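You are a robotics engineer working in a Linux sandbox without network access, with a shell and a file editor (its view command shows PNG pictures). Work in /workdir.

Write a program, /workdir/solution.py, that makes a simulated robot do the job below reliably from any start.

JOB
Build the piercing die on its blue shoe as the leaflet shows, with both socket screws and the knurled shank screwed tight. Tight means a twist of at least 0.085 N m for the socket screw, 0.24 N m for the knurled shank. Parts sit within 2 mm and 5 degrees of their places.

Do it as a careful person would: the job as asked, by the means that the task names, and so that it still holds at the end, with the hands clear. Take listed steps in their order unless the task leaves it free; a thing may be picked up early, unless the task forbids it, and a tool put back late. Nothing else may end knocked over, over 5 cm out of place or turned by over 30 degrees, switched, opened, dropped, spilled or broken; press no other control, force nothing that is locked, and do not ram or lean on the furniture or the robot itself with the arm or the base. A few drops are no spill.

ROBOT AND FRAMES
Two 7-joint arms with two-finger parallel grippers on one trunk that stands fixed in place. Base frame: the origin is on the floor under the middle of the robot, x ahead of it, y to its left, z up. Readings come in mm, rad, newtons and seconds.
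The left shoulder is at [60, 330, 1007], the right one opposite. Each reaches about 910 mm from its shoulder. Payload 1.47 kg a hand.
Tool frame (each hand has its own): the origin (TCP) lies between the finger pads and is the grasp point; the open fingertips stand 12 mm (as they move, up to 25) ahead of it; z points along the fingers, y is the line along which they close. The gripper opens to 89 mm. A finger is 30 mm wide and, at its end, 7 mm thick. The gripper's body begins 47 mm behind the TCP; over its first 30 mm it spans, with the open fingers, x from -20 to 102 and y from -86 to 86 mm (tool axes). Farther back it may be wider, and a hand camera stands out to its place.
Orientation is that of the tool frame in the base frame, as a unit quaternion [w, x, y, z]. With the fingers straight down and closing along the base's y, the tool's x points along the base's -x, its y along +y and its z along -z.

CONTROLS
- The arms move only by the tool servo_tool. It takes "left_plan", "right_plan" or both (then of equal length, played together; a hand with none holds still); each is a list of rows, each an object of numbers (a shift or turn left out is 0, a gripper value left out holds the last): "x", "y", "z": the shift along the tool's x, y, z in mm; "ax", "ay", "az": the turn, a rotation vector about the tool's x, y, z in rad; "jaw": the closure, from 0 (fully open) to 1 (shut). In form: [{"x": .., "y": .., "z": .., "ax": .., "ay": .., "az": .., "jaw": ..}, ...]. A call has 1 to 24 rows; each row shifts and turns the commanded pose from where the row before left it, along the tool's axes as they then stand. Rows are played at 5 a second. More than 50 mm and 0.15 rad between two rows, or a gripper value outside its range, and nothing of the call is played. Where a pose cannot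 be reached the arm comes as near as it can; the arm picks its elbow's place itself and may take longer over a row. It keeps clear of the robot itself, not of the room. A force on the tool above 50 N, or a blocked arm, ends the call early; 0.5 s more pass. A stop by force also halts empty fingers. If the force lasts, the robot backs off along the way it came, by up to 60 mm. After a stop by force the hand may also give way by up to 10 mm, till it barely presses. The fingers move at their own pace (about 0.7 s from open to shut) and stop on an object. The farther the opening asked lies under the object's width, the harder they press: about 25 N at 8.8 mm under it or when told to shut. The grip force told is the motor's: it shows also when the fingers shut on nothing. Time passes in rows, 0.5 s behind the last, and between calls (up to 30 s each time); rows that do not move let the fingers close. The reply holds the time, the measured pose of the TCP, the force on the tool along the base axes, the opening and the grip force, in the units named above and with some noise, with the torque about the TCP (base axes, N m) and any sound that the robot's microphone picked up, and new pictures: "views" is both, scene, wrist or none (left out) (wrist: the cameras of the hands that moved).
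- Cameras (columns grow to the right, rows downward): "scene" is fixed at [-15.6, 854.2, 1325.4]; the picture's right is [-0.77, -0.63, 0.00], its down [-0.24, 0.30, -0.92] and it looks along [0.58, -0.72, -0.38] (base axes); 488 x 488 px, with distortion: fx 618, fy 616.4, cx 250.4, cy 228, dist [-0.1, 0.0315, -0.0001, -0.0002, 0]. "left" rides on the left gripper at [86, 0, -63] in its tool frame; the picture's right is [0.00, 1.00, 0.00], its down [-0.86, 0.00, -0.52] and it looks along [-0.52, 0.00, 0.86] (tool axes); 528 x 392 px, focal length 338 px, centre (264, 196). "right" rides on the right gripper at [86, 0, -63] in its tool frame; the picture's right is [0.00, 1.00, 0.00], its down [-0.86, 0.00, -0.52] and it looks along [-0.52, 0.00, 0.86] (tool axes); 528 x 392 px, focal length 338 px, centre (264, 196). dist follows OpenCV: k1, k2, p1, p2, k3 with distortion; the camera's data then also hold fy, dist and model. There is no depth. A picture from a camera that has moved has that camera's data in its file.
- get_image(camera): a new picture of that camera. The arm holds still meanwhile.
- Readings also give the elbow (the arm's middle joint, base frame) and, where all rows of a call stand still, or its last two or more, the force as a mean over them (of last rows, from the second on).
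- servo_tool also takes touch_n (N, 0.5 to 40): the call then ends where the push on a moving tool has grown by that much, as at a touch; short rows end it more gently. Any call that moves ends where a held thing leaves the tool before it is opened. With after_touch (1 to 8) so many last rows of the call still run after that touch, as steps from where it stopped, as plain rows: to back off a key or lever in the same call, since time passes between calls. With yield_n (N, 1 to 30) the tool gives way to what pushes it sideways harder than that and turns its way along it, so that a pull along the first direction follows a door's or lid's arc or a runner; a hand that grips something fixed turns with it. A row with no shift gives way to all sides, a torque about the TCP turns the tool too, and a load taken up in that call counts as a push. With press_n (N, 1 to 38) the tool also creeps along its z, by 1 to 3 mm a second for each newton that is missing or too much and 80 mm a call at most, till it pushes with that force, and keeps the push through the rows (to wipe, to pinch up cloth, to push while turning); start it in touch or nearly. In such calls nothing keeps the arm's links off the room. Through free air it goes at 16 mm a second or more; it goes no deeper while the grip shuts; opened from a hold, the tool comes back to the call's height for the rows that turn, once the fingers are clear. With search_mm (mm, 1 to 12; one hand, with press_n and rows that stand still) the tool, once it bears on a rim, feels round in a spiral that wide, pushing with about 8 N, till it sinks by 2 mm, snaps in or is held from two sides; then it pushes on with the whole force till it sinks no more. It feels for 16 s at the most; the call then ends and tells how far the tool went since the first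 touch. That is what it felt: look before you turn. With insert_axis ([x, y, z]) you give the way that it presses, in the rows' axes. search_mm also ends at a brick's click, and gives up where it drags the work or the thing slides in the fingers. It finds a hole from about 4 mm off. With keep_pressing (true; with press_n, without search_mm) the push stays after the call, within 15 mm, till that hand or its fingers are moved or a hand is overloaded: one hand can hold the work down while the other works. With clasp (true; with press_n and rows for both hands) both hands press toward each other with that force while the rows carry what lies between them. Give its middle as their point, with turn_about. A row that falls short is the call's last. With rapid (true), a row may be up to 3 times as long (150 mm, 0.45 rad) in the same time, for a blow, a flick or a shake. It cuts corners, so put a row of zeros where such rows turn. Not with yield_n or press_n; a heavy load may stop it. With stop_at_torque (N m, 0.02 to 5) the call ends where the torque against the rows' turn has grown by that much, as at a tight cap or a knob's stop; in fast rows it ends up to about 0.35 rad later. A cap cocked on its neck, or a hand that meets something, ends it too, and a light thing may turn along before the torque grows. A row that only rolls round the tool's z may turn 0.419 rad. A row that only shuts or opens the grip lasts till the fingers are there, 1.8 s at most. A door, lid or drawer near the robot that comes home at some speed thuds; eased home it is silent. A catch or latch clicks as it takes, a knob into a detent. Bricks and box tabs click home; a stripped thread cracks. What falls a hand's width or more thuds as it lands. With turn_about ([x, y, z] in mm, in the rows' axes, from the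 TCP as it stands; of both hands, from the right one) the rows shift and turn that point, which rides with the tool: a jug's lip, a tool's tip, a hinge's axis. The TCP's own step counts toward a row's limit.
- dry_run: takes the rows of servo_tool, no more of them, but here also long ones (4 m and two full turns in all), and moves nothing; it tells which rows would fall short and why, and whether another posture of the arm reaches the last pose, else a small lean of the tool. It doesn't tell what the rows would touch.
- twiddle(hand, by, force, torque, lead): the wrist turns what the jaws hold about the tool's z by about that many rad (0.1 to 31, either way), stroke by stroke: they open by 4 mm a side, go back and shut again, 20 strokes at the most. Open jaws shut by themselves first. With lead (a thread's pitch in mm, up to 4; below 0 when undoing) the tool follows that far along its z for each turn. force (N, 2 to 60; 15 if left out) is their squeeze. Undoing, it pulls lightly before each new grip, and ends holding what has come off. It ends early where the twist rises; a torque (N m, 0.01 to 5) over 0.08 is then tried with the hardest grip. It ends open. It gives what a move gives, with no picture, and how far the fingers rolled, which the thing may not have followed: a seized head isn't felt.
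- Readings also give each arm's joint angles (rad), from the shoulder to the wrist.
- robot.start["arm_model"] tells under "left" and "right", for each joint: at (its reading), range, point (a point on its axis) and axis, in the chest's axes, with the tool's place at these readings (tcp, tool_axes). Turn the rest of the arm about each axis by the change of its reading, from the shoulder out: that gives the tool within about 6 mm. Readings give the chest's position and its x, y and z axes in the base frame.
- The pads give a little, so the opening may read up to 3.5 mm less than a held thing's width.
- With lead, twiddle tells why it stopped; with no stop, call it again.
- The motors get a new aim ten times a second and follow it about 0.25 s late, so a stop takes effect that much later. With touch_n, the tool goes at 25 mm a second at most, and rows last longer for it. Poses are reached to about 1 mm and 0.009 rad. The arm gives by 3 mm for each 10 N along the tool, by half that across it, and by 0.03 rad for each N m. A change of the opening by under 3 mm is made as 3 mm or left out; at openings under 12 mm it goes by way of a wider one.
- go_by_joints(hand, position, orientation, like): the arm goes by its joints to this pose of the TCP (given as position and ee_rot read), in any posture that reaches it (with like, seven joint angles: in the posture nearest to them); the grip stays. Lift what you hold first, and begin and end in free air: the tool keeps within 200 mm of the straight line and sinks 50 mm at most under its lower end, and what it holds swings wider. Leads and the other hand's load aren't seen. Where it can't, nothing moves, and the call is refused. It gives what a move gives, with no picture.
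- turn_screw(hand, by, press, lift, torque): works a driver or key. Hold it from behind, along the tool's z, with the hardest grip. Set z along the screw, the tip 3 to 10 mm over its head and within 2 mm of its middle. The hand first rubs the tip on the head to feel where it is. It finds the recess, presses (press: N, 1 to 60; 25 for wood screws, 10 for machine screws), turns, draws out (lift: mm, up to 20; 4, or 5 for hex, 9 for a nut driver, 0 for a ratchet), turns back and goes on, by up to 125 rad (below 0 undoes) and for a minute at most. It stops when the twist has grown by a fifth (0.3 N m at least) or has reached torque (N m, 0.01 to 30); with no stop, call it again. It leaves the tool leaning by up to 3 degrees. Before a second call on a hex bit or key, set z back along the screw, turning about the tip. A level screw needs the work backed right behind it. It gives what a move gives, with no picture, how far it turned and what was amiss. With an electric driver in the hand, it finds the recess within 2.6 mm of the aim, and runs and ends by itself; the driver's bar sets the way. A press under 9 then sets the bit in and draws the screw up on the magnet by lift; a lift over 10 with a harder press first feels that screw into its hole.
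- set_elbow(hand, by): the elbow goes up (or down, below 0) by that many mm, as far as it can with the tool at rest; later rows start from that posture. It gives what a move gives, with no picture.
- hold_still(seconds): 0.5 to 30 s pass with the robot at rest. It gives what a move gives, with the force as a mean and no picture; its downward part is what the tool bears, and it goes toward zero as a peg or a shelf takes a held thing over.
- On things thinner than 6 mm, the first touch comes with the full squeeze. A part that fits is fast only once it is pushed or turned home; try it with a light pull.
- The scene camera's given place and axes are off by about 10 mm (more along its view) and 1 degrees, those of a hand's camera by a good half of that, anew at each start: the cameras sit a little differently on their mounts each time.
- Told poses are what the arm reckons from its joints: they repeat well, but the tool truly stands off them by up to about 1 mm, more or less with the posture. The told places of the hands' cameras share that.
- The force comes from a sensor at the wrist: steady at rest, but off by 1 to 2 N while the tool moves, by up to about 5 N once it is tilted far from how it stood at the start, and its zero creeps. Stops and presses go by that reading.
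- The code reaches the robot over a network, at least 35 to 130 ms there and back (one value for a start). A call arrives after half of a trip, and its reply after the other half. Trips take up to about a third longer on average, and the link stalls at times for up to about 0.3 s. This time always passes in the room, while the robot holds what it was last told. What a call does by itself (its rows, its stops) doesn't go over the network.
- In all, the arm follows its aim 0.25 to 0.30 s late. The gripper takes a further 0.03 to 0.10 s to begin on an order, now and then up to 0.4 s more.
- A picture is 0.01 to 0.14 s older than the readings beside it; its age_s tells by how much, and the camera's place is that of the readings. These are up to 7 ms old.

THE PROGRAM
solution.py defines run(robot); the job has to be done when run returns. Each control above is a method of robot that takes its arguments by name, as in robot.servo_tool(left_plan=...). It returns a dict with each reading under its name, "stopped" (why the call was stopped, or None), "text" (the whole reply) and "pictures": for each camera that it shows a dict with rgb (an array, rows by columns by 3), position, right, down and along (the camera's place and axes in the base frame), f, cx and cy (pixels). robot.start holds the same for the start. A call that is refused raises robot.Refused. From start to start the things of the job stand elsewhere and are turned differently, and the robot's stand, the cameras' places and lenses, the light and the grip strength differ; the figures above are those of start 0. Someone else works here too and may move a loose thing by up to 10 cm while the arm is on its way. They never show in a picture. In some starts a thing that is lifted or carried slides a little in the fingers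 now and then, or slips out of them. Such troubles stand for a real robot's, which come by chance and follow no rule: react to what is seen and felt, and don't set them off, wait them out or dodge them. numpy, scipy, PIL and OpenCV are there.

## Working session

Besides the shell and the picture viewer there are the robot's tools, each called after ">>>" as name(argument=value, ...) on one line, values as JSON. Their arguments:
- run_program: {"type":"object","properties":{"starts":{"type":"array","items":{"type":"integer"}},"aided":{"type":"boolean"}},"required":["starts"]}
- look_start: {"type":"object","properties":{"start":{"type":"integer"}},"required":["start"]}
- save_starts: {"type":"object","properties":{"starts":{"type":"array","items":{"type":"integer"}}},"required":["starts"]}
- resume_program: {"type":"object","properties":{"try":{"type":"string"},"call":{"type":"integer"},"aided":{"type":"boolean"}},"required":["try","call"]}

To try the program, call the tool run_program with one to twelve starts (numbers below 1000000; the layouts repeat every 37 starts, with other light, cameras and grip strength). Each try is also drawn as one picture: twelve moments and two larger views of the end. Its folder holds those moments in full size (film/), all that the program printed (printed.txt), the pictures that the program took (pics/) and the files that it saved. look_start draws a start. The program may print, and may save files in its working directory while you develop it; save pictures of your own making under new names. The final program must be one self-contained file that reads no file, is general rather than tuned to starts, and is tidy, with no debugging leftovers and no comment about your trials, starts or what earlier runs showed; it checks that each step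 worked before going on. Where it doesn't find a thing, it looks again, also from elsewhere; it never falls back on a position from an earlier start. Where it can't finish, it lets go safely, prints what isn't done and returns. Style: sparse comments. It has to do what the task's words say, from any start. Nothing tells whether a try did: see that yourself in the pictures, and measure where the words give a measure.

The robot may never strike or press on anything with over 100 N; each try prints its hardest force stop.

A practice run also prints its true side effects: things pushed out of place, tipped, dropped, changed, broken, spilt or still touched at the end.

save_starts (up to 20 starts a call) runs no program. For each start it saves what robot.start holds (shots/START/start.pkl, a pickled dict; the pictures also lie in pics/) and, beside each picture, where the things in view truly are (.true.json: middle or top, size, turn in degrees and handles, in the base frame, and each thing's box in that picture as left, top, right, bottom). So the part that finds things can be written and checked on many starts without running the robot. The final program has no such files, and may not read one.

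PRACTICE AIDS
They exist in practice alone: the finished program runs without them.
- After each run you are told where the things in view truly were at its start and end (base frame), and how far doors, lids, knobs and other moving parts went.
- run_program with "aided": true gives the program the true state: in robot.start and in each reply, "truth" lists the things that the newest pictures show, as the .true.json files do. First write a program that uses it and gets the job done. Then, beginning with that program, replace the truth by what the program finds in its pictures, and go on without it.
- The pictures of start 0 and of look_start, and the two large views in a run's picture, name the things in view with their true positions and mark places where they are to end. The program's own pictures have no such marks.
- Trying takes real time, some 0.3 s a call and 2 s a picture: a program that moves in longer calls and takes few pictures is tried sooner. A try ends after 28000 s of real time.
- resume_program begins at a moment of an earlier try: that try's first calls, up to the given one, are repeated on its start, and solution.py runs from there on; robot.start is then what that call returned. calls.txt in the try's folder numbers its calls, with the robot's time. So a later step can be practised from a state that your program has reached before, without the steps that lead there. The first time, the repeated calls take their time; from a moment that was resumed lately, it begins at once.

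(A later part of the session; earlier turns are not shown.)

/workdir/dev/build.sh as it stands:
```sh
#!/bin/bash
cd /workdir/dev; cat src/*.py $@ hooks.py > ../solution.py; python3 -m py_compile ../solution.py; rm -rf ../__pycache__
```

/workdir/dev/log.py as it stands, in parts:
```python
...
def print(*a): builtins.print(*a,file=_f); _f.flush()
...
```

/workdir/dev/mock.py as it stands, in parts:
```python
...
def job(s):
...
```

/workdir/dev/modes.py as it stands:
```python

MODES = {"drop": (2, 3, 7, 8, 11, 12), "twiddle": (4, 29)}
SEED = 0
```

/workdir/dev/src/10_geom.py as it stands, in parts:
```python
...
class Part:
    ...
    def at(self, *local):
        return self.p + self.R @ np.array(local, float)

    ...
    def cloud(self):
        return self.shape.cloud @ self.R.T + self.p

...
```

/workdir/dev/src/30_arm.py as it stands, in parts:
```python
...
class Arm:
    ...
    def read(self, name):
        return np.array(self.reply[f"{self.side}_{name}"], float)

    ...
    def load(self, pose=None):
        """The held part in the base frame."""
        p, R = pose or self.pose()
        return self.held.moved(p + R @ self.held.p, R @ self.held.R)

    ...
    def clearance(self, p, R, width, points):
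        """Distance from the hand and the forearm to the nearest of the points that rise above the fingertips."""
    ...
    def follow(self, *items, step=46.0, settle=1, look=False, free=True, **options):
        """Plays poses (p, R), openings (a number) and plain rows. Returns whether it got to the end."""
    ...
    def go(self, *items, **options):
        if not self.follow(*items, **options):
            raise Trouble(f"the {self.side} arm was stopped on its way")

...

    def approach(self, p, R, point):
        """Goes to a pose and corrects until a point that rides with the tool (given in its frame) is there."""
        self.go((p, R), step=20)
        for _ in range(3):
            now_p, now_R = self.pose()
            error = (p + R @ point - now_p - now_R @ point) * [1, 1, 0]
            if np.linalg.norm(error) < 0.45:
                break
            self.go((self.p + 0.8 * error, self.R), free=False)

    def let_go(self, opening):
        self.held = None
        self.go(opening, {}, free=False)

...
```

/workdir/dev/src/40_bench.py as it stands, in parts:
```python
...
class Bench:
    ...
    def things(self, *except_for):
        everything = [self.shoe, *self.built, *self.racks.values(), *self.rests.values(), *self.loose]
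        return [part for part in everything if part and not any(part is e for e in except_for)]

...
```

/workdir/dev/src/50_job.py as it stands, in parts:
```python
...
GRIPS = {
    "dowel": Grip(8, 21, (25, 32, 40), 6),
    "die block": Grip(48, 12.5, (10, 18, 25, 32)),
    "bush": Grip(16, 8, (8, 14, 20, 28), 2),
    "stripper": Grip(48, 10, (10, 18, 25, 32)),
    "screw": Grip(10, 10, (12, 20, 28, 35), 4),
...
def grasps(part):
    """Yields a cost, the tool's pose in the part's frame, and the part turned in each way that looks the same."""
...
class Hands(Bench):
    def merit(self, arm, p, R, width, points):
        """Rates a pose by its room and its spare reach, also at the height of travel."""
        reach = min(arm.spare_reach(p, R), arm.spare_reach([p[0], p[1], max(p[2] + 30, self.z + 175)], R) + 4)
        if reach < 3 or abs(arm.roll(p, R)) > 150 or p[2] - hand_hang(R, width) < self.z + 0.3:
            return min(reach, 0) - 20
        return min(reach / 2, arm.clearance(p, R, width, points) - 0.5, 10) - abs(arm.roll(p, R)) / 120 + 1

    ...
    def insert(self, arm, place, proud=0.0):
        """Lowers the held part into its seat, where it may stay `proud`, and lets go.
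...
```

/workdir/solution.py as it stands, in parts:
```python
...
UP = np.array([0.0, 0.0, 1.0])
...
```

```bash
cd /workdir; cat dev/src/50_job.py
```

```text
# ---------------------------------------------------------------- taking and putting

class Grip:
    """How a kind of part is held: its width between the fingers; when it stands, how deep they go below its top
    and the tilts to choose from; when it lies, how far from its top they meet it."""

    def __init__(self, width, depth, tilts, lying=None):
        self.width, self.depth, self.tilts, self.lying = width, depth, tilts, lying


GRIPS = {
    "dowel": Grip(8, 21, (25, 32, 40), 6),
    "die block": Grip(48, 12.5, (10, 18, 25, 32)),
    "bush": Grip(16, 8, (8, 14, 20, 28), 2),
    "stripper": Grip(48, 10, (10, 18, 25, 32)),
    "screw": Grip(10, 10, (12, 20, 28, 35), 4),
    "pillar": Grip(18, 40, (25, 32, 40), 42),
    "spring": Grip(26.5, 26, (40, 32, 25), 18),
    "punch plate": Grip(46, 8.7, (26, 32)),
    "punch": Grip(14, 9, (12, 20, 28, 35), 3),
    "backing plate": Grip(46, 6.8, (20, 26, 14)),
    "shank": Grip(25, 26, (25, 32), 12),
}


def grasp_from_top(shape, width, tilt, depth, cross=None):
    """The tool's pose in a part's frame: the axis leaves the fingertips `cross` off their middle,
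    and they end `depth` below the top."""
    R, tip = pointing(0, tilt), fingertip(width)
    p = -R @ [-min(9.0, tilt / 2) if cross is None else cross, 0, tip]
    p[2] = shape.height - depth - (R @ [-12.5, 0, tip - 2.5])[2] + 2.5
    return p, R


def grasp_from_side(shape, width, tilt, beyond, below_top):
    """The tool's pose in a part's frame: the fingertips reach `beyond` the axis and meet it `below_top`."""
    R, tip = pointing(0, tilt), fingertip(width)
    p = np.array([beyond - 2.5 - (R @ [12.5, 0, tip - 2.5])[0], 0, 0])
    heights = np.arange(-60, 40, 0.25)
    axis = (heights[:, None] * UP - p) @ R
    p[2] = shape.height - below_top - heights[(abs(axis[:, 0]) < 15) & (axis[:, 2] < tip) & (axis[:, 2] > -15)].mean()
    return p, R


def grasps(part):
    """Yields a cost, the tool's pose in the part's frame, and the part turned in each way that looks the same."""
    grip = GRIPS[part.kind]
    if part.shape.slabs or part.lean < 30:
        turned = [part.moved(R=part.R @ spin(k)) for k in range(0, 360, 180 if part.shape.slabs else 15)]
        for k, tilt in enumerate(grip.tilts):
            yield 0.7 * k, grasp_from_top(part.shape, grip.width, tilt, grip.depth), turned
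        return
    ends = [part, part.flipped()] if part.kind in REVERSIBLE else [part]
    ends = [end.moved(R=aligned(end.axis, -UP)) for end in ends]
    for tilt in (36, 30, 55, 62, 45, 75, 90):
        for cost, beyond in ((0, grip.width / 2 + 4), (1, grip.width / 2 - 0.9)):
            p, R = grasp_from_side(part.shape, grip.width, tilt, min(beyond, 12), grip.lying)
            for roll in (0, 180):
                yield cost, (p, R @ spin(roll)), ends


class Place:
    """Where a part is to go. It may be turned by any of `turns`, first meets something `entry` above its place,
    and may be let go up to `drop` above it, so that the fingers keep off the surface at height `floor`."""

    def __init__(self, part, turns, floor, entry, drop):
        self.part, self.turns, self.floor, self.entry, self.drop = part, turns, floor, entry, drop


class Hands(Bench):
    def merit(self, arm, p, R, width, points):
        """Rates a pose by its room and its spare reach, also at the height of travel."""
        reach = min(arm.spare_reach(p, R), arm.spare_reach([p[0], p[1], max(p[2] + 30, self.z + 175)], R) + 4)
        if reach < 3 or abs(arm.roll(p, R)) > 150 or p[2] - hand_hang(R, width) < self.z + 0.3:
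            return min(reach, 0) - 20
        return min(reach / 2, arm.clearance(p, R, width, points) - 0.5, 10) - abs(arm.roll(p, R)) / 120 + 1

    def seat(self, part):
        built = [self.shoe, *self.built]
        floor = float(Relief([other for other in built if other.shape.slabs], self.z).height(part.p))
        entry = float(Relief(built, self.z).height(np.vstack([part.cloud(), part.p])).max() - part.p[2])
        return Place(part, range(0, 360, 180 if part.shape.slabs else 15), floor, entry, max(entry - 5, 1))

    def free_places(self, part):
        """Places on the bare bench at which a part can be taken anew."""
        relief = Relief(self.things(part), self.z)
        points = np.array([[x, y, self.z] for x in range(560, 680, 20) for y in range(-480, 400, 20)], float)
        for arm in self.arms:
            cost = (np.linalg.norm(points - part.p, axis=1) + np.linalg.norm(points - arm.shoulder, axis=1)) / 15
            p = points[np.argmax(np.minimum(relief.room(points), 70 + part.shape.radius) - cost)]
            if part.shape.slabs or part.kind in ("bush", "spring"):
                yield Place(Part(part.kind, p), range(0, 360, 15), self.z, 0, 12)
            for aside in () if part.shape.slabs else (-35, 0, 35):
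                axis = spin(arm.radial(p) + aside) @ [-1, 0, 0]
                bottom = p + UP * part.shape.radius - axis * part.shape.height / 2
                yield Place(Part(part.kind, bottom, aligned(axis, -UP)), (0,), self.z, 0, 10)

    def taking(self, arm, part, grasp, turned, points):
        width = GRIPS[part.kind].width + 12
        return max(((self.merit(arm, one.at(*grasp[0]), one.R @ grasp[1], width, points), one) for one in turned),
                   key=lambda option: option[0])

    def putting(self, arm, held, place, points):
        """The merit and the tool's pose for putting a held part in its place, and how early it has to be let go."""
        width, options = GRIPS[held.kind].width + 7, []
        for k in place.turns:
            R = spin(k) @ place.part.R @ held.R.T
            p = place.part.p - R @ held.p
            early = max(0.0, place.floor + 1.1 + hand_hang(R, width - 7) - p[2])
            merit = self.merit(arm, p + UP * early, R, width, points) if early <= place.drop else -30
            if arm.held and np.linalg.norm(rotvec(arm.R.T @ R)) < 0.13:
                merit += 1.5
            options.append((merit - early / 8, p, R, early))
        return max(options, key=lambda option: option[0])

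    def plan(self, part, places):
        """The best way to take a part and put it in one of the places: arm, grasp, turned part and place."""
        points = self.cloud(part)
        best = (0, None)
        for cost, grasp, turned in grasps(part):
            held = Part(part.kind, -grasp[1].T @ grasp[0], grasp[1].T)
            for arm in self.arms:
                take, one = self.taking(arm, part, grasp, turned, points)
                for place in places if take > 0 else ():
                    put = self.putting(arm, held, place, points)[0]
                    merit = min(take, put) + 0.1 * (take + put) + 3 - cost + 0.3 * (not arm.parked)
                    if place.entry == 0 and place.part.lean < 1:
                        merit += 8
                    if put > -1 and merit > best[0]:
                        best = (merit, (arm, grasp, one, place), round(take, 1), round(put, 1))
        log("plan", part.kind, *([best[1][0].side, round(math.degrees(math.acos(-best[1][1][1][2, 2]))), round(heading_of(best[1][2].R @ best[1][1][1])), *best[2:]] if best[1] else ["none"]))
        return best[1]

    def take(self, arm, part, grasp, turned):
        """Looks at a part from close by and picks it up. Returns whether that worked."""
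        grip, others = GRIPS[part.kind], self.things(part)
        standing = part.lean < 30
        clear = grip.depth if standing else grip.width + 4
        self.travel(arm, turned.at(*grasp[0]) + UP * (clear + (40 if part.shape.slabs else 22)), turned.R @ grasp[1],
                    max(grip.width + 22, 34), look=True)
        view, seen = arm.view(), turned
        sigma = FLAT if part.shape.slabs else UPRIGHT if standing else [0.3, 0.3, 0, 0, 0, 0.01]
        for reaches in ((9, 6, 4), (3, 2, 1.5, 1.5))[not standing:]:
            seen = fit(seen, [view], sigma, reaches, others)
        log("seen", part.kind, seen.p - turned.p, round(wrap(seen.yaw - turned.yaw), 2), "score", round(seen.score, 2), view, seen)
        if seen.score < (0.35 if standing else 0.15):
            return False
        p, R = seen.at(*grasp[0]), seen.R @ grasp[1]
        arm.go(grip.width + 12, (p + UP * (clear + 3), R), step=20, settle=0)
        if arm.follow((p, R), step=8, touch_n=7) or arm.p[2] < p[2] + 2:
            arm.go(0, {}, free=False)
            log("shut", arm.width, arm.read("grasp_force"), arm.read("ft_force"), arm.pose()[0] - p)
            if abs(arm.width - grip.width) < 2.5:
                arm.hold(seen)
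                arm.held.p[1], arm.held.R = 0, grasp[1].T
                self.forget(part)
                arm.go((arm.p + (seen.axis if standing else UP) * 24, arm.R), step=8, settle=0)
                return True
            arm.let_go(arm.width + 14)
        return False

    def check_hold(self, arm, view):
        """Corrects the held part's pose for any sliding in the fingers."""
        p, R = arm.pose()
        axes = aligned(UP, np.cross(UP, R[:, 1]))
        load = seen = arm.load()
        for slide, reaches in ((5, (9, 6, 4, 3)), (1, (2, 1.5, 1.5))):
            seen = fit(seen, [view], [0.3, 0, slide, 0, 0.04, 0], reaches, axes=axes, pivot=p + R @ [-5, 0, 17])
        log("inhand", axes.T @ (seen.p - load.p), np.degrees(rotvec(axes.T @ seen.R @ load.R.T @ axes))[1], round(seen.score, 2), view, seen)
        if seen.score > 0.4:
            arm.hold(seen)

    def check_die(self, arm, view):
        """How far the die stands from where it is believed to be, as this hand's camera sees it."""
        hidden = self.loose + ([arm.load()] if arm.held else [])
        shoe = fit(self.shoe, [view], [1, 1, 1, 0, 0, 0.005], (5, 3, 2, 1.5, 1.5), hidden, riders=self.built)
        log("die", shoe.p - self.shoe.p, round(shoe.yaw - self.shoe.yaw, 2), "score", round(shoe.score, 2))
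        return (shoe.p - self.shoe.p) * [1, 1, 0] * (shoe.score > 0.6)

    def set_down(self, arm, place):
        """Puts the held part on the bare bench."""
        _, p, R, early = self.putting(arm, arm.held, place, self.cloud())
        self.travel(arm, p + UP * (early + 14), R)
        arm.follow((p + UP * (early or -1), R), step=5, touch_n=5, free=False)
        arm.dropped = arm.load()
        arm.let_go(arm.width + 12)
        arm.rise(40, step=15)

    def insert(self, arm, place, proud=0.0):
        """Lowers the held part into its seat, where it may stay `proud`, and lets go.

        Returns how far it was left to drop.
        """
        seat, points = place.part, self.cloud()
        _, p, R, _ = self.putting(arm, arm.held, place, points)
        self.travel(arm, p + UP * (place.entry + 22), R, look=True)
        view = arm.view()
        self.check_hold(arm, view)
        shift = self.check_die(arm, view)
        merit, p, R, early = self.putting(arm, arm.held, place, points)
        if merit < -5:
            raise Trouble(f"the {seat.kind} is held badly")
        arm.approach(p + shift + UP * (place.entry + 3), R, arm.held.p)
        log("above", arm.load().p - seat.p, "entry", round(place.entry, 1), "early", round(early, 1))
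        lowest = arm.p - UP * (place.entry + 3 - (early if early > 1 else -3))
        arm.follow((lowest, arm.R), step=6, touch_n=9, free=False)
        log("down", arm.load().p - seat.p, arm.read("ft_force"))
        allowed = seat.p[2] + max(early, proud) + 2.5
        if arm.load().p[2] > allowed:
            arm.follow({}, {}, press_n=14, search_mm=4, insert_axis=floats(-arm.R[2]), settle=0)
            log("search", arm.load().p - seat.p, arm.read("ft_force"))
        if arm.load().p[2] > allowed:
            arm.rise(seat.p[2] + place.entry + 8 - arm.load().p[2], step=10)
            raise Trouble(f"the {seat.kind} does not go in")
        left = arm.load().p[2] - seat.p[2]
        arm.let_go(arm.width + 7)
        return left

    def press_home(self, arm, seat, above):
        """Pushes a part down with the shut fingertips. Returns how far its top then stands proud."""
        R = pointing(heading_of(arm.R), max(12.0, math.degrees(math.acos(-arm.R[2, 2]))))
        p = seat.top + UP * 2.5 - R @ [-12.5, 0, fingertip(0) - 2.5]
        arm.go((np.array([*arm.p[:2], p[2] + above + 5]), arm.R), 0, (p + UP * (above + 5), R), {}, step=15)
        arm.follow((arm.p - UP * (above + 10), arm.R), step=4, touch_n=7, free=False)
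        log("pressed", arm.pose()[0] - p, arm.read("ft_force"))
        if arm.pose()[0][2] > p[2] + 1.5:
            arm.follow({}, {}, press_n=14, search_mm=2, insert_axis=floats(-arm.R[2]), settle=0)
            log("wiggled", arm.pose()[0] - p, arm.read("ft_force"))
        return arm.pose()[0][2] - p[2]

    def sits(self, arm, seat):
        """Backs away and looks whether a part stands in its seat."""
        arm.rise(max(seat.top[2] + 18 + hand_hang(arm.R, arm.width) - arm.p[2], 5), step=15, settle=0)
        arm.go(max(GRIPS[seat.kind].width + 22, 44), look=True)
        view = arm.view()
        seen = fit(seat, [view], [0.5, 0.5, 3, 0, 0, 0], (6, 4, 2.5, 1.5), self.things())
        log("sits", seen.p - seat.p, round(seen.score, 2), truth(seat.kind), view, seen)
        return seen.score > 0.25

    def stroke_range(self, arm, part, grasp, points):
        """How far to either side of the radial a hand can swing round a part, in degrees."""
        half = 0
        while half < 90:
            for heading in arm.radial(part.p) + np.array([-1, 1]) * (half + 7.5):
                p, R = part.p + spin(heading) @ grasp[0], spin(heading) @ grasp[1]
                if (arm.spare_reach(p + UP * 40, R) < 3
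                        or arm.clearance(p, R, GRIPS[part.kind].width + 7, points) < 1):
                    return half
            half += 7.5
        return half

    def tighten(self, part, depth, tilts, torque, pitch):
        """Screws a part down with the fingers, stroke by stroke, until it takes the torque."""
        width, points = GRIPS[part.kind].width, self.cloud(part)
        options = [(self.stroke_range(arm, part, grasp, points), arm, grasp) for arm in self.arms
                   for grasp in (grasp_from_top(part.shape, width, tilt, depth, -0.6 * tilt) for tilt in tilts)]
        half, arm, grasp = max(options, key=lambda option: option[0])
        log("strokes", arm.side, half, round(math.degrees(math.acos(-grasp[1][2, 2]))))
        if half < 15:
            raise Trouble(f"there is no room to turn the {part.kind}")

        def pose(angle, lift=0.0):
            turn = spin(arm.radial(part.p) + angle)
            return part.p + shift + turn @ grasp[0] + UP * (lift + pitch * (angle + half) / 360), turn @ grasp[1]

        def twist():
            lever = arm.pose()[0] - part.p
            return (arm.read("torque") + np.cross(lever / 1000, arm.read("ft_force")))[2]

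        shift = np.zeros(3)
        self.travel(arm, *pose(0, depth + 22), width + 24, look=True)
        seen = fit(part, [arm.view()], [1, 1, 3, 0, 0, 0], (6, 4, 2.5, 1.5), self.things(part))
        log("head", seen.p - part.p, round(seen.score, 2), arm.view(), seen)
        shift = self.check_die(arm, arm.view())
        arm.go(width + 8, *[pose(a, depth + 12) for a in np.linspace(0, half, 5)], settle=0)
        if not arm.follow(pose(half), step=8, touch_n=7):
            raise Trouble(f"the fingers met something beside the {part.kind}")
        angles = np.linspace(half, -half, int(half / 3.75) + 1)
        if dev_mode("twiddle"):
            arm.go(*[pose(a) for a in angles[:len(angles) // 2 + 1]])
            for _ in range(3):
                arm.reply = self.robot.twiddle(hand=arm.side, by=30, force=15, torque=torque, lead=pitch)
                log("twiddle", arm.pose()[0] - pose(0)[0], arm.reply["text"][-400:].replace("\n", "|"), truth(part.kind))
                if arm.reply["stopped"]: break
            arm.resync()
            arm.go(width + 8, pose(0), *[pose(a) for a in angles[len(angles) // 2::-1]])
        for _ in range(int(9 * 180 / half)):
            before = twist()
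            arm.go(0, free=False)
            if abs(arm.width - width) > 2.5:
                arm.let_go(width + 8)
                raise Trouble(f"the {part.kind} is not between the fingers")
            log("grip", arm.width, arm.read("ft_force"), round(twist() - before, 3))
            free = arm.follow(*[pose(a) for a in angles[1:]], free=False, settle=0, stop_at_torque=torque)
            log("stroke", free, round(twist() - before, 3), arm.read("ft_force"), round(wrap(heading_of(arm.R) - arm.radial(part.p))), truth(part.kind))
            tight = not free and twist() - before > 0.8 * torque
            arm.let_go(width + 7)
            if tight:
                arm.rise(depth + 15, step=15, settle=0)
                return
            now = wrap(heading_of(arm.R) - arm.radial(part.p))
            arm.go(*[pose(a) for a in np.linspace(now, half, int((half - now) / 20) + 2)[1:]], rapid=True)
        raise Trouble(f"the {part.kind} does not get tight")
```

```bash
cd /workdir; cat dev/src/60_tow.py dev/src/70_job.py; cat dev/mock.py dev/t12.py; ls runs shots | head -70
```

```text
# ---------------------------------------------------------------- the long plates

HOLE, PLATE_END, BAR = 85.0, 105.0, 63.0


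def hook_pose(point, heading):
    """The pose at which the shut fingertips' corner hangs in the pillar hole that opens at the point."""
    R = pointing(heading, 45)
    return point - UP * 6.4 - R @ [-15, 0, fingertip(0)], R


def underside(bar, u):
    """The height of a plate's underside at u along it, while the rest's outer bar is at `bar` along it."""
    return REST_HEIGHT * (PLATE_END - u) / (PLATE_END - bar) if bar > -PLATE_END else 0.0


class Towing(Hands):
    """The long plates lie beyond the reach of a grasp, so they are first drawn to the free bench beside the racks
    with a fingertip in a pillar hole. `end` is 1 for the outer hole and -1 for the inner one, which pushes."""

    def bar(self, plate):
        """Where along the plate the outer bar of its rest is."""
        rest = self.rests.get(plate.kind)
        if rest is None or plate.middle[2] - plate.shape.height / 2 < self.z + 2.5:
            return -2 * PLATE_END
        return BAR + (rest.p - plate.p)[:2] @ unit(plate.R[:2, 0])

    def trails(self, plate, end):
        """Yields paths of the hole, each with the plate's directions along it for two ways of trailing."""
        side = np.sign(plate.R[1, 0])
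        s = np.arange(0, 430 if end > 0 else 150, 10.0)
        shapes = (product((-45, -28, -14, 0, 10, 20, 32), (50, 110, 170, 230), (0, 30, 60)) if end > 0
                  else product((-8, 0, 8), [999], [0]))
        for veer, run, bend in shapes:
            angles = np.radians(plate.yaw + side * ((bend + veer) * np.clip((s - run) / 90, 0, 1) - veer))
            steps = 10 * np.stack([np.cos(angles), np.sin(angles), 0 * s], 1)
            path = plate.at(HOLE * end, 0, 0) * [1, 1, 0] + np.cumsum(steps, 0) - steps[0]
            along = [np.tile(unit(plate.R[:, 0] * [1, 1, 0]), (2, 1))]
            for step in steps[1:]:
                along.append(unit(along[-1] * [[130], [190]] + end * step))
            yield path, np.array(along)

    def best_drag(self, arm, plate, source, end):
        """The margin, the poses of the hook and the plate's last pose for the best way to drag it."""
        rest = self.rests.get(plate.kind)
        relief, points = Relief(self.things(source, rest), self.z), self.cloud(source)
        outline = rectangle(210, 46, 0, 3, 8)[:, :3]
        first_bar, back, options = self.bar(plate), max(925, plate.cloud()[:, 0].max() + 12), []
        for path, along in self.trails(plate, end):
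            middles = path[:, None] - end * HOLE * along
            rim = (middles[:, :, None] + along[:, :, None] * outline[:, :1]
                   + np.cross(UP, along)[:, :, None] * outline[:, 1:2])
            room = np.min([relief.room(rim), back - rim[..., 0], 610 - abs(rim[..., 1] - self.shoe.p[1])], (0, 2, 3))
            room = np.minimum.accumulate(np.maximum(room, 10 - 5 * np.arange(len(path))))
            bars = first_bar - np.cumsum([0, *(np.diff(middles[:, 0], axis=0) * along[1:, 0]).sum(1)])
            for n in range(3, len(path), 3 if end > 0 else 2):
                if room[n] > 1 and (bars[n] < -135 if end > 0 else bars[n] > -88 and abs(bars[n]) > 12):
                    last = plate.moved(middles[n].mean(0) + UP * self.z, spin(bearing(along[n].sum(0))))
                    if end < 0:
                        last.p[2] += underside(min(bars[n], 0), 0)
                        last.R = last.R @ rot([0, (bars[n] < 0) * REST_HEIGHT / (PLATE_END - bars[n]), 0])
                    margin = min(room[n], 10)
                    if end > 0:
                        margin = min(margin, max(self.taking(arm, last, grasp, turned, points)[0] - cost
                                                 for cost, grasp, turned in grasps(last)))
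                    bonus = min(room[n], 25) / 8 - n / 12 - 1.5 * np.linalg.norm(unit(path[1] - path[0]) - along[0, 0])
                    options.append((margin, bonus, path[:n + 1], bars[:n + 1], last))
        best = (-np.inf, -np.inf, None, None)
        for margin, bonus, path, bars, last in sorted(options, key=lambda option: -option[0] - option[1])[:24]:
            if margin + bonus <= best[0] + best[1] or best[0] > 9:
                break
            # The hook tips the plate off the bar before it would tip by itself.
            tipped = np.clip(((38 if end > 0 else -10) - bars) / 25, 0, 1)
            heights = [REST_HEIGHT + share * (underside(min(bar, 13), HOLE * end) - REST_HEIGHT)
                       for bar, share in zip(bars, tipped)]
            holes = path + UP * (self.z + plate.shape.height + np.array(heights))[:, None]
            holes[0] = plate.at(HOLE * end, 0, plate.shape.height)
            ways = [[hook_pose(hole, arm.radial(holes[0]) + aside) for hole in holes] for aside in range(-60, 61, 12)]
            hand, poses = max(((min(self.merit(arm, *pose, 0, points) for pose in way[::3] + way[-1:]), way)
                               for way in ways), key=lambda option: option[0])
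            margin = min(margin, hand)
            if end < 0 and margin > 0 and margin + bonus > best[0] + best[1]:
                margin = min(margin, self.best_drag(arm, last, source, 1)[0])
            if margin + bonus > best[0] + best[1]:
                best = (margin, bonus, poses, last)
        return best[0], best[2], best[3]

    def tow(self, plate):
        """Drags a plate once toward where it can be grasped, and finds it again."""
        arm = self.nearer_arm(plate.p)
        outward = plate if plate.R[1, 0] * arm.sign > 0 else plate.moved(R=plate.R @ spin(180))
        end, (margin, poses, last) = 1, self.best_drag(arm, outward, plate, 1)
        if margin < 7:
            push = self.best_drag(arm, outward, plate, -1)
            if push[0] > margin + 1:
                end, (margin, poses, last) = -1, push
        if margin < 0:
            raise Trouble(f"the {plate.kind} cannot be brought within reach")
        log("tow", plate.kind, end, round(margin, 1), len(poses), round(heading_of(poses[0][1])), last.p, round(last.yaw))
        p, R = poses[0]
        self.travel(arm, p + UP * 55, R, OPEN, look=True)
        view, seen = arm.view(), outward
        for reaches in ((9, 6, 4), (3, 2, 1.5, 1.5)):
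            seen = fit(seen, [view], FLAT, reaches, self.things(plate))
        shift = seen.at(HOLE * end, 0, 0) - outward.at(HOLE * end, 0, 0)
        log("hole", shift, round(seen.score, 2), view, seen)
        near = plate.middle
        if seen.score > 0.35:
            arm.go(0, {}, {}, (p + shift + UP * 13, R), step=20)
            arm.follow((p + shift - UP * 5, R), step=3, touch_n=4, free=False)
            log("hooked", arm.pose()[0] - p - shift, arm.read("ft_force"))
            if arm.pose()[0][2] < p[2] + 3.5:
                shift = arm.pose()[0] - p
                done = arm.follow(*[(q + shift, R) for q, _ in poses[1:]], touch_n=20, free=False)
                log("dragged", done, arm.pose()[0] - poses[-1][0], arm.read("ft_force"))
                near = last.middle + (arm.p - poses[-1][0]) * [1, 1, 0]
            arm.rise(30, step=8)
        self.forget(plate)
        return self.search(plate.kind, near)

    def bring_within_reach(self, kind):
        plate = self.locate(kind)
        for _ in range(5):
            points = self.cloud(plate)
            if max(self.taking(arm, plate, grasp, turned, points)[0]
                   for arm in self.arms for _, grasp, turned in grasps(plate)) > 2:
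                return plate
            plate = self.tow(plate)
        raise Trouble(f"the {kind} cannot be brought within reach")

    def locate(self, kind):
        """A loose part of that kind."""
        for arm in self.arms:
            if arm.dropped:
                part, arm.dropped = arm.dropped, None
                self.search(part.kind, part.middle)
        return next((part for part in self.loose if part.kind == kind), None) or self.search(kind, self.shoe.top)


# ---------------------------------------------------------------- the job

# The leaflet's steps: kind, and each seat as a place on the shoe and a height over its underside.
STEPS = [
    ("dowel", [(-46, -12, 6), (46, 12, 6)]),
    ("die block", [(0, 0, 22)]),
    ("bush", [(-19, 0, 22), (19, 0, 22)]),
    ("stripper", [(0, 0, 37)]),
    ("screw", [(-46, 12, 19), (46, -12, 19)]),
    ("pillar", [(-85, 0, 6), (85, 0, 6)]),
    ("spring", [(-85, 0, 22), (85, 0, 22)]),
    ("punch plate", [(0, 0, 72)]),
    ("punch", [(-19, 0, 44), (19, 0, 44)]),
    ("backing plate", [(0, 0, 82)]),
    ("shank", [(0, 0, 75)]),
]
# Threaded parts: how proud they stand at first, the fingers' depth and tilts, the torque in N m and the pitch.
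THREADS = {"screw": (2.5, 6.9, (10, 14), 0.13, 0.8), "shank": (7.5, 22, (3, 7, 12), 0.34, 1.25)}
LONG_PLATES = ("punch plate", "backing plate")


class Job(Towing):
    def fetch(self, place):
        """Gets a part for the place into a hand; one that lies awkwardly is first put down elsewhere."""
        kind = place.part.kind
        for _ in range(6):
            part = self.bring_within_reach(kind) if kind in LONG_PLATES else self.locate(kind)
            plan = self.plan(part, [place]) or self.plan(part, list(self.free_places(part)))
            if plan is None:
                raise Trouble(f"there is no room to take the {kind}")
            arm, grasp, turned, goal = plan
            if not self.take(arm, part, grasp, turned):
                self.forget(part)
                self.search(kind, part.middle)
            elif goal is place:
                return arm
            else:
                self.set_down(arm, goal)
        raise Trouble(f"the {kind} could not be taken")

    def install(self, seat):
        place = self.seat(seat)
        proud = THREADS.get(seat.kind, [0.0])[0]
        for _ in range(4):
            try:
                arm = next((arm for arm in self.arms if arm.held), None) or self.fetch(place)
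                left = self.insert(arm, place, proud)
                if seat.kind in ("bush", "punch"):
                    self.press_home(arm, seat, left)
                self.sits(arm, seat)
                self.built.append(seat)
                return
            except Trouble as trouble:
                log("TROUBLE", trouble)
                last = trouble
        raise last

    def build(self):
        self.survey()
        log("survey", [(p.kind, p.p.round(1).tolist(), round(p.yaw, 1), round(p.score, 2)) for p in self.things()])
        if dev(self): return
        self.bring_within_reach("backing plate")
        for kind, seats in STEPS:
            for local in seats:
                self.install(Part(kind, self.shoe.at(*local), self.shoe.R))
            for part in self.built[-len(seats):] if kind in THREADS else ():
                self.tighten(part, *THREADS[kind][1:])


def run(robot):
    job = Job(robot)
    try:
        job.build()
    except Trouble as trouble:
        print("Not done:", trouble)
    for arm in job.arms:
        job.park(arm)
from core import *
from lay import things, racks
import pickle
NAMES={'die block':'die block','stripper bridge':'stripper','punch plate':'punch plate','backing plate':'backing plate','die spring':'spring','die bush':'bush'}
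class R0:
    start=pickle.load(open('/workdir/shots/0/start.pkl','rb'))
def job(s):
    J=Job(R0); D=things(s); K=racks(D)
    J.shoe=Part('shoe',[710,-50,740],spin(-90))
    for side,k in(('left','L'),('right','R')):
        r=Part('rack',[*K[k][:2],740],spin(K[k][2])); J.racks[side]=r
        J.loose+=[Part(kind,r.at(u,v,z),r.R) for kind,u,v,z in RACKS[side]]
    for n,k in NAMES.items():
        for p in D.get(n,[]):
            z=13 if 'plate' in k else 0
            J.loose.append(Part(k,[p[0],p[1],740+z],spin(p[2])))
            if z: J.rests[k]=Part('rest',[p[0],p[1],740],spin(p[2]))
    return J
import mock, core, time
from mock import *
G=core.__dict__
MSG=[]
def _log(*a):
    if a[0] in('plan','strokes','TROUBLE','tow') and VERB: print('  ',*[x for x in a if not isinstance(x,(Part,View))])
    if a[0]=='plan' and len(a)>5 and min(a[-2:])<4: MSG.append(f'{a[1]}{a[-2:]}')
G['log']=_log
def _fit(part,*a,**k):
    r=part.moved(); r.score=0.8; return r
G['fit']=_fit
class Bot:
    def __init__(s,J):
        s.J=J; s.t=0; s.n=0; s.pose={}; s.w={'left':88.8,'right':88.8}; s.str=0
        for a in J.arms:
            s.pose[a.side]=(np.array([480,390.*a.sign,1000]),pointing(0,20)); a.robot=s; a.reply=s.reply(); 
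        for a in J.arms: a.reply=s.reply(); a.resync(); a.parked=True
    def reply(s,stopped=None):
        r={'stopped':stopped,'text':'','t':s.t}
        for k,(p,R) in s.pose.items():
            x,y,z,w=Rotation.from_matrix(R).as_quat()
            r.update({k+'_position':p,k+'_ee_rot':[w,x,y,z],k+'_width':s.w[k],k+'_ft_force':[0,0,0],k+'_torque':[0,0,1.0*bool(stopped)],k+'_grasp_force':0})
        return r
    def servo_tool(s,left_plan=None,right_plan=None,**o):
        side='left' if left_plan else 'right'; rows=left_plan or right_plan; assert 1<=len(rows)<=24
        arm=getattr(s.J,side); p,R=s.pose[side]; s.n+=1; s.t+=0.65; k=3 if o.get('rapid') else 1
        fr=sys._getframe(1); names=[]
        while fr: names.append(fr.f_code.co_name); fr=fr.f_back
        pts=s.J.cloud() if 'travel' in names or 'park' in names else None
        for row in rows:
            d=np.array([row.get(c,0) for c in('x','y','z')]); t=np.array([row.get(c,0) for c in('ax','ay','az')])
            assert np.linalg.norm(d)<=50*k and np.linalg.norm(t)<=0.15*k,row
            p=p+R@d; R=R@rot(t); s.t+=max(0.2,np.linalg.norm(d)/25 if 'touch_n' in o else 0)
            if 'jaw' in row:
                s.w[side]=88.8*(1-row['jaw']); s.t+=0.3
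                if row['jaw']==1 and('take' in names or 'tighten' in names): s.w[side]=GRIPS[s.kind].width
            if arm.spare_reach(p,R)<0: MSG.append(f'reach {s.kind} {names[2:4]} {arm.spare_reach(p,R):.0f}')
            if abs(arm.roll(p,R))>165: MSG.append(f'roll {s.kind}')
            if pts is not None and np.linalg.norm((R@d)[:2])>1:
                c=arm.clearance(p,R,s.w[side],pts)
                if c<8: MSG.append(f'clear {s.kind} {c:.0f}')
        s.pose[side]=(p,R); stop=None
        if 'stop_at_torque' in o:
            s.str+=1
            if s.str%9==0: stop='torque'
        if 'tow' in names and o.get('touch_n')==4: s.pose[side]=(p+UP*5,R); stop='touch'
        return s.reply(stop)
Arm.view=lambda s:None
def _search(s,kind,near):
    s.look_round(near); s.loose.insert(0,s.next); return s.next
Bench.search=_search
_bd=Towing.best_drag
_tow=Towing.tow
def tow(s,plate):
    arm=s.nearer_arm(plate.p); outward = plate if plate.R[1, 0] * arm.sign > 0 else plate.moved(R=plate.R @ spin(180))
    m,_,last=s.best_drag(arm,outward,plate,1)
    if m<7:
        push=s.best_drag(arm,outward,plate,-1)
        if push[0]>m+1: last=push[2]
    s.next=last; return _tow(s,plate)
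Towing.tow=tow
Job.survey=lambda s:None
_inst=Job.install
def inst(s,seat): s.robot.kind=seat.kind; _inst(s,seat)
Job.install=inst
if __name__=='__main__':
  S=eval(sys.argv[1]); VERB=len(S)==1
  for s in S:
    J=job(s); B=J.robot=Bot(J); B.kind='tow'; MSG.clear(); t=time.time()
    for k,n in(('spring',2),('bush',2)):
        while sum(p.kind==k for p in J.loose)<n: J.loose.append(Part(k,[540+30*len(J.loose)%90,-420+(k=='bush')*40,740])); MSG.append('added')
    if not any(p.kind=='shank' for p in J.loose): print('?')
    try: J.build()
    except Trouble as e: MSG.append('FAIL '+str(e))
    print(s,'t=%.0f n=%d cpu %.0f'%(B.t,B.n,time.time()-t),list(dict.fromkeys(MSG))[:9],flush=True)
runs:
003_start0
004_start0
005_start0
006_start0
006_start1
006_start11
006_start2
006_start21
006_start3
006_start4
006_start5
006_start6
006_start7
006_start8
006_start9
007_start13
007_start16
007_start19
007_start27
007_start28
007_start34
007_start5
007_start6
008_start0
008_start13
008_start16
008_start5
009_start0
009_start1
009_start2
009_start3

shots:
0
1
10
11
12
13
14
15
16
17
18
19
2
20
21
22
23
24
25
26
27
28
29
3
30
31
32
33
34
35
36
4
5
6
7
8
```

```bash
cd /workdir; ls shots/12 shots/12/pics runs/009_start0 | head -40; python3 - <<'E'
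import json,glob
f=sorted(glob.glob('shots/12/**/*.true.json',recursive=True))
print(f)
d=json.load(open(f[0]))
print(type(d), list(d)[:5] if isinstance(d,dict) else d[:2])
t=d['things'] if isinstance(d,dict) else d
for x in t: print({k:v for k,v in x.items() if k not in('box',)})
E
cat dev/lay.py | head -40
```

```text
runs/009_start0:
calls.txt
film
film.png
log.txt
pics
printed.txt
rec.pkl
solution.py

shots/12:
pics
start.pkl

shots/12/pics:
000_left.json
000_left.png
000_left.true.json
000_right.json
000_right.png
000_right.true.json
000_scene.json
000_scene.png
000_scene.true.json
['shots/12/pics/000_left.true.json', 'shots/12/pics/000_right.true.json', 'shots/12/pics/000_scene.true.json']
<class 'dict'> ['time_s', 'things']
{'name': 'die block', 'centre': [579.0, 198.0, 747.0], 'size': [116.0, 48.0, 15.0], 'yaw': -78.0, 'tilt': 0, 'foot_top_z': [740.0, 755.0]}
{'name': 'stripper bridge', 'centre': [589.0, -287.0, 746.0], 'size': [116.0, 48.0, 12.0], 'yaw': -95.0, 'tilt': 0, 'foot_top_z': [740.0, 752.0]}
{'name': 'punch plate', 'centre': [863.0, 60.0, 758.0], 'size': [210.0, 46.0, 10.0], 'yaw': -89.0, 'tilt': 0, 'foot_top_z': [753.0, 763.0]}
{'name': 'backing plate', 'centre': [816.0, -213.0, 757.0], 'size': [210.0, 46.0, 8.0], 'yaw': -83.0, 'tilt': 0, 'foot_top_z': [753.0, 761.0]}
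{'name': 'guide pillar', 'centre': [720.0, 231.0, 796.0], 'size': [18.0, 18.0, 100.0], 'yaw': -69.0, 'tilt': 0, 'foot_top_z': [746.0, 846.0]}
{'name': 'die spring', 'centre': [528.0, -80.0, 765.0], 'size': [26.0, 26.0, 50.0], 'yaw': -79.0, 'tilt': 0, 'foot_top_z': [740.0, 790.0]}
{'name': 'steel dowel', 'centre': [662.0, 215.0, 768.0], 'size': [8.0, 8.0, 45.0], 'yaw': -69.0, 'tilt': 0, 'foot_top_z': [746.0, 791.0]}
{'name': 'die bush', 'centre': [556.0, 13.0, 747.0], 'size': [16.0, 16.0, 15.0], 'yaw': -66.0, 'tilt': 0, 'foot_top_z': [740.0, 755.0]}
{'name': 'piercing punch', 'centre': [653.0, -259.0, 765.0], 'size': [14.0, 14.0, 38.0], 'yaw': -90.0, 'tilt': 0, 'foot_top_z': [746.0, 784.0]}
{'name': 'guide pillar', 'centre': [748.0, 156.0, 796.0], 'size': [18.0, 18.0, 100.0], 'yaw': -69.0, 'tilt': 0, 'foot_top_z': [746.0, 846.0]}
{'name': 'die spring', 'centre': [615.0, -179.0, 765.0], 'size': [26.0, 26.0, 50.0], 'yaw': -74.0, 'tilt': 0, 'foot_top_z': [740.0, 790.0]}
{'name': 'steel dowel', 'centre': [678.0, 172.0, 768.0], 'size': [8.0, 8.0, 45.0], 'yaw': -69.0, 'tilt': 0, 'foot_top_z': [746.0, 791.0]}
{'name': 'die bush', 'centre': [592.0, -39.0, 747.0], 'size': [16.0, 16.0, 15.0], 'yaw': -78.0, 'tilt': 0, 'foot_top_z': [740.0, 755.0]}
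{'name': 'piercing punch', 'centre': [653.0, -304.0, 765.0], 'size': [14.0, 14.0, 38.0], 'yaw': -90.0, 'tilt': 0, 'foot_top_z': [746.0, 784.0]}
{'name': 'socket screw', 'centre': [653.0, -349.0, 765.0], 'size': [10.0, 10.0, 38.0], 'yaw': -90.0, 'tilt': 0, 'foot_top_z': [746.0, 784.0]}
{'name': 'socket screw', 'centre': [713.0, -349.0, 765.0], 'size': [10.0, 10.0, 38.0], 'yaw': -90.0, 'tilt': 0, 'foot_top_z': [746.0, 784.0]}
import json,glob,numpy as np,pickle
def things(s):
    T={}
    for f in glob.glob(f'/workdir/shots/{s}/pics/*.true.json'):
        for t in json.load(open(f))['things']:
            T[(t['name'],tuple(t['centre']))]=t
    D={}
    for k,t in T.items(): D.setdefault(k[0],[]).append(t['centre'][:2]+[t['yaw']])
    return D
def racks(D):
    out={}
    P=np.array(D['guide pillar']); a=np.radians(P[0,2]); v=np.array([-np.sin(a),np.cos(a)])
    out['L']=list(P[:,:2].mean(0)-30*v)+[P[0,2]]
    P=np.array(D['piercing punch']); a=np.radians(P[0,2]); u=np.array([np.cos(a),np.sin(a)]); v=np.array([-np.sin(a),np.cos(a)])
    out['R']=list(P[:,:2].mean(0)+30*v+22.5*u)+[P[0,2]]
    return out
if __name__=='__main__':
    import cv2
    ims=[]
    for s in range(37):
        D=things(s); K=racks(D)
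        im=np.full((460//2*1+10,800//2,3),255,'u1')
        def px(x,y): return (int((380-y)/2),int((960-x)/2))
        def box(c,l,w,col):
            a=np.radians(c[2]); u=np.array([np.cos(a),np.sin(a)]); v=np.array([-u[1],u[0]])
            cv2.polylines(im,[np.array([px(*(np.array(c[:2])+i*l/2*u+j*w/2*v)) for i,j in((1,1),(1,-1),(-1,-1),(-1,1))])],True,col,1,cv2.LINE_AA)
        box([710,-50,-90],230,100,(0,0,255)); box(K['L'],135,100,(200,120,0)); box(K['R'],135,100,(200,120,0))
        box(D['punch plate'][0],210,46,(120,120,120)); box(D['backing plate'][0],210,46,(0,0,0))
        box(D['die block'][0],116,48,(120,120,120)); box(D['stripper bridge'][0],116,48,(200,180,0))
        a=np.radians(K['R'][2]); u=np.array([np.cos(a),np.sin(a)]); v=np.array([-u[1],u[0]])
        box(list(np.array(K['R'][:2])-30*u+30*v)+[K['R'][2]],58,16,(255,0,0))
        for n,r,c in(('guide pillar',9,(90,90,90)),('die spring',13,(0,160,0)),('die bush',8,(0,0,0)),('steel dowel',4,(90,90,90)),('piercing punch',7,(200,180,0)),('socket screw',5,(0,0,0))):
            for p in D.get(n,[]): cv2.circle(im,px(*p[:2]),int(r/2+.5),c,-1,cv2.LINE_AA)
        cv2.putText(im,str(s),(3,15),0,0.5,(0,0,0)); im[-1]=0; im[:,-1]=0
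        ims.append(im)
    from mont import mont
    mont(ims,5,'/workdir/pics/a.png')
```

```bash
cd /workdir/dev; cat > /tmp/q.py <<'E'
import sys; sys.path.insert(0,'/workdir/dev')
from mock import *
for s,kind in ((12,'stripper'),(2,'stripper'),(14,'stripper'),(4,'die block')):
    J=job(s)
    part=[p for p in J.loose if p.kind==kind][0]
    print(s,part.p,round(part.yaw))
    for o in J.things(part):
        d=np.linalg.norm((o.cloud()[:,None,:2]-part.cloud()[None,:,:2]),axis=2).min()
        if d<45: print('   near',o.kind,o.p,round(o.yaw),round(d,1), 'local',(part.R.T@(o.p-part.p)).round())
    pts=J.cloud(part)
    for cost,g,turned in grasps(part):
        print('  ',cost,[[round(J.merit(a,one.at(*g[0]),one.R@g[1],60,pts),1) for one in turned] for a in J.arms])
E
python3 /tmp/q.py
```

```text
12 [ 589. -287.  740.] -95
   near rack [ 683. -304.  740.] -90 15.6 local [ 9. 95.  0.]
   near punch [ 653. -259.  746.] -90 30.3 local [-33.  61.   6.]
   near punch [ 653. -304.  746.] -90 34.3 local [11. 65.  6.]
   near screw [ 653. -349.  746.] -90 40.2 local [56. 69.  6.]
   near spring [ 615. -179.  740.] -74 38.7 local [-110.   16.    0.]
   0.0 [[np.float64(-89.9), np.float64(-150.9)], [np.float64(-0.3), np.float64(-0.2)]]
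   0.7 [[np.float64(-66.9), np.float64(-175.7)], [np.float64(-0.2), np.float64(-0.2)]]
   1.4 [[np.float64(-45.9), np.float64(-199.5)], [np.float64(-0.3), np.float64(-0.2)]]
   2.0999999999999996 [[np.float64(-26.7), np.float64(-222.7)], [np.float64(-0.3), np.float64(-0.2)]]
2 [ 598. -313.  740.] -93
   near rack [ 694.7  -307.03  740.  ] -92 21.4 local [-11.  96.   0.]
   near punch [ 666.29 -261.01  746.  ] -92 34.6 local [-55.  65.   6.]
   near punch [ 664.71 -305.99  746.  ] -92 35.3 local [-10.  66.   6.]
   near screw [ 663.14 -350.96  746.  ] -92 38.1 local [34. 67.  6.]
   0.0 [[np.float64(-113.6), np.float64(-177.5)], [np.float64(2.1), np.float64(2.1)]]
   0.7 [[np.float64(-89.5), np.float64(-203.3)], [np.float64(2.1), np.float64(2.1)]]
   1.4 [[np.float64(-67.6), np.float64(-228.2)], [np.float64(2.1), np.float64(2.0)]]
   2.0999999999999996 [[np.float64(-47.4), np.float64(-252.3)], [np.float64(2.0), np.float64(2.1)]]
14 [ 588. -260.  740.] -91
   near rack [ 708.48 -297.72  740.  ] -55 17.0 local [ 36. 121.   0.]
   near punch [ 658.09 -278.07  746.  ] -55 39.5 local [17. 70.  6.]
   near spring [ 556. -161.  740.] -81 28.4 local [-98. -34.   0.]
   0.0 [[np.float64(-67.9), np.float64(-131.9)], [np.float64(-0.3), np.float64(2.2)]]
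   0.7 [[np.float64(-43.7), np.float64(-157.8)], [np.float64(-0.3), np.float64(2.2)]]
   1.4 [[np.float64(-21.6), np.float64(-182.7)], [np.float64(-0.3), np.float64(1.5)]]
   2.0999999999999996 [[np.float64(0.7), np.float64(-206.8)], [np.float64(0.3), np.float64(-0.2)]]
4 [618. 146. 740.] -88
   near shoe [710. -50. 740.] -90 28.7 local [199.  85.   0.]
   near rack [719.16 219.14 740.  ] -96 20.8 local [-70. 104.   0.]
   near shank [684.62 177.52 747.5 ] -96 27.2 local [-29.  68.   8.]
   0.0 [[np.float64(-0.1), np.float64(0.3)], [np.float64(-70.2), np.float64(0.8)]]
   0.7 [[np.float64(-0.1), np.float64(0.3)], [np.float64(-92.3), np.float64(0.8)]]
   1.4 [[np.float64(-0.1), np.float64(0.3)], [np.float64(-113.7), np.float64(0.8)]]
   2.0999999999999996 [[np.float64(-0.1), np.float64(0.5)], [np.float64(-134.6), np.float64(1.0)]]
```

```bash
cd /workdir/dev; python3 - <<'E'
import re
f='src/50_job.py'; s=open(f).read()
s=s.replace("""        width = GRIPS[part.kind].width + 12
        return max(((self.merit(arm, one""","""        width = GRIPS[part.kind].width + 6
        return max(((self.merit(arm, one""")
s=s.replace("""        arm.go(grip.width + 12, (p + UP * (clear + 3), R), step=20, settle=0)
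""","""        slack = 12 if arm.clearance(p, R, grip.width + 12, self.cloud(part)) > 3 else 6
        arm.go(grip.width + slack, (p + UP * (clear + 3), R), step=20, settle=0)
        arm.approach(p + UP * (clear + 3), R, np.zeros(3)) if slack < 12 else None
""")
s=s.replace("""        arm.go(grip.width + slack, (p + UP * (clear + 3), R), step=20, settle=0)
        arm.approach(p + UP * (clear + 3), R, np.zeros(3)) if slack < 12 else None
        if arm.follow((p, R), step=8, touch_n=7) or arm.p[2] < p[2] + 2:
""","""        arm.approach(p + UP * (clear + 3), R, np.zeros(3), grip.width + slack, tolerance=slack / 8)
        if arm.follow((arm.p - UP * (clear + 3), arm.R), step=8, touch_n=7) or arm.p[2] < p[2] + 2:
""")
s=s.replace("            arm.let_go(arm.width + 14)\n        return False","            arm.let_go(max(arm.width + 6, grip.width + slack))\n        return False")
open(f,'w').write(s)
f='src/30_arm.py'; s=open(f).read()
s=s.replace("def approach(self, p, R, point):","def approach(self, p, R, point, *first, tolerance=0.45):").replace("        self.go((p, R), step=20)\n        for _ in range(3):","        self.go(*first, (p, R), step=20)\n        for _ in range(3):").replace("if np.linalg.norm(error) < 0.45:","if np.linalg.norm(error) < tolerance:")
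open(f,'w').write(s)
E
cat core.py | head -20; for s in 12 2 14 4 0; do python3 t12.py "[$s]" | tail -1; done; ./build.sh modes.py; wc -l ../solution.py
```

```text
import glob,pickle,sys,os
_d=os.path.dirname(os.path.abspath(__file__))
for _f in sorted(glob.glob(_d+'/src/*.py')): exec(compile(open(_f).read(),_f,'exec'))
from mont import mont
np.set_printoptions(precision=2,suppress=True,linewidth=170)
def draw(view,parts,scale=3,box=None,gamma=0.7,others=()):
    im=cv2.resize((255*(view.rgb/255)**gamma).astype('u1'),None,fx=scale,fy=scale,interpolation=cv2.INTER_CUBIC)
    for part in parts:
        e=visible_edges(part,view,[o for o in others if o is not part])
        for q in view.project(e[:,:3]@part.R.T+part.p):
            cv2.circle(im,tuple(np.round(((q+0.5)*scale-0.5)*4).astype(int)),4,(255,0,0),-1,cv2.LINE_AA,2)
    if box is not None:
        c=np.clip(view.project(box[0]),[box[1],box[2]],[528-box[1],392-box[2]]).astype(int)
        im=im[(c[1]-box[2])*scale:(c[1]+box[2])*scale,(c[0]-box[1])*scale:(c[0]+box[1])*scale]
    return im
def log(*a): pass
def recs(run):
    out=[]
    for r in pickle.load(open(f'/workdir/runs/{run}/rec.pkl','rb')):
        v=View.__new__(View); v.__dict__.update({k:r[k] for k in('rgb','focal','centre','tool_R','tcp','width','mount')})
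12 t=747 n=340 cpu 5 ['stripper(np.float64(2.4), np.float64(10.1))']
2 t=763 n=342 cpu 4 []
14 t=752 n=339 cpu 6 ['stripper(np.float64(3.9), 10.4)']
4 t=782 n=350 cpu 13 ['die block(np.float64(3.8), 10.4)']
0 t=784 n=352 cpu 8 []
1594 ../solution.py
```

```bash
cd /workdir/dev; sed -i 's/if arm.follow((arm.p - UP \* (clear + 3), arm.R), step=8, touch_n=7)/if arm.follow(([*arm.p[:2], p[2]], arm.R), step=8, touch_n=7)/' src/50_job.py; grep -n "touch_n=7) or" src/50_job.py; python3 t12.py "[0]" | tail -1; ./build.sh modes.py
```

```text
153:        if arm.follow(([*arm.p[:2], p[2]], arm.R), step=8, touch_n=7) or arm.p[2] < p[2] + 2:
0 t=784 n=352 cpu 9 []
```

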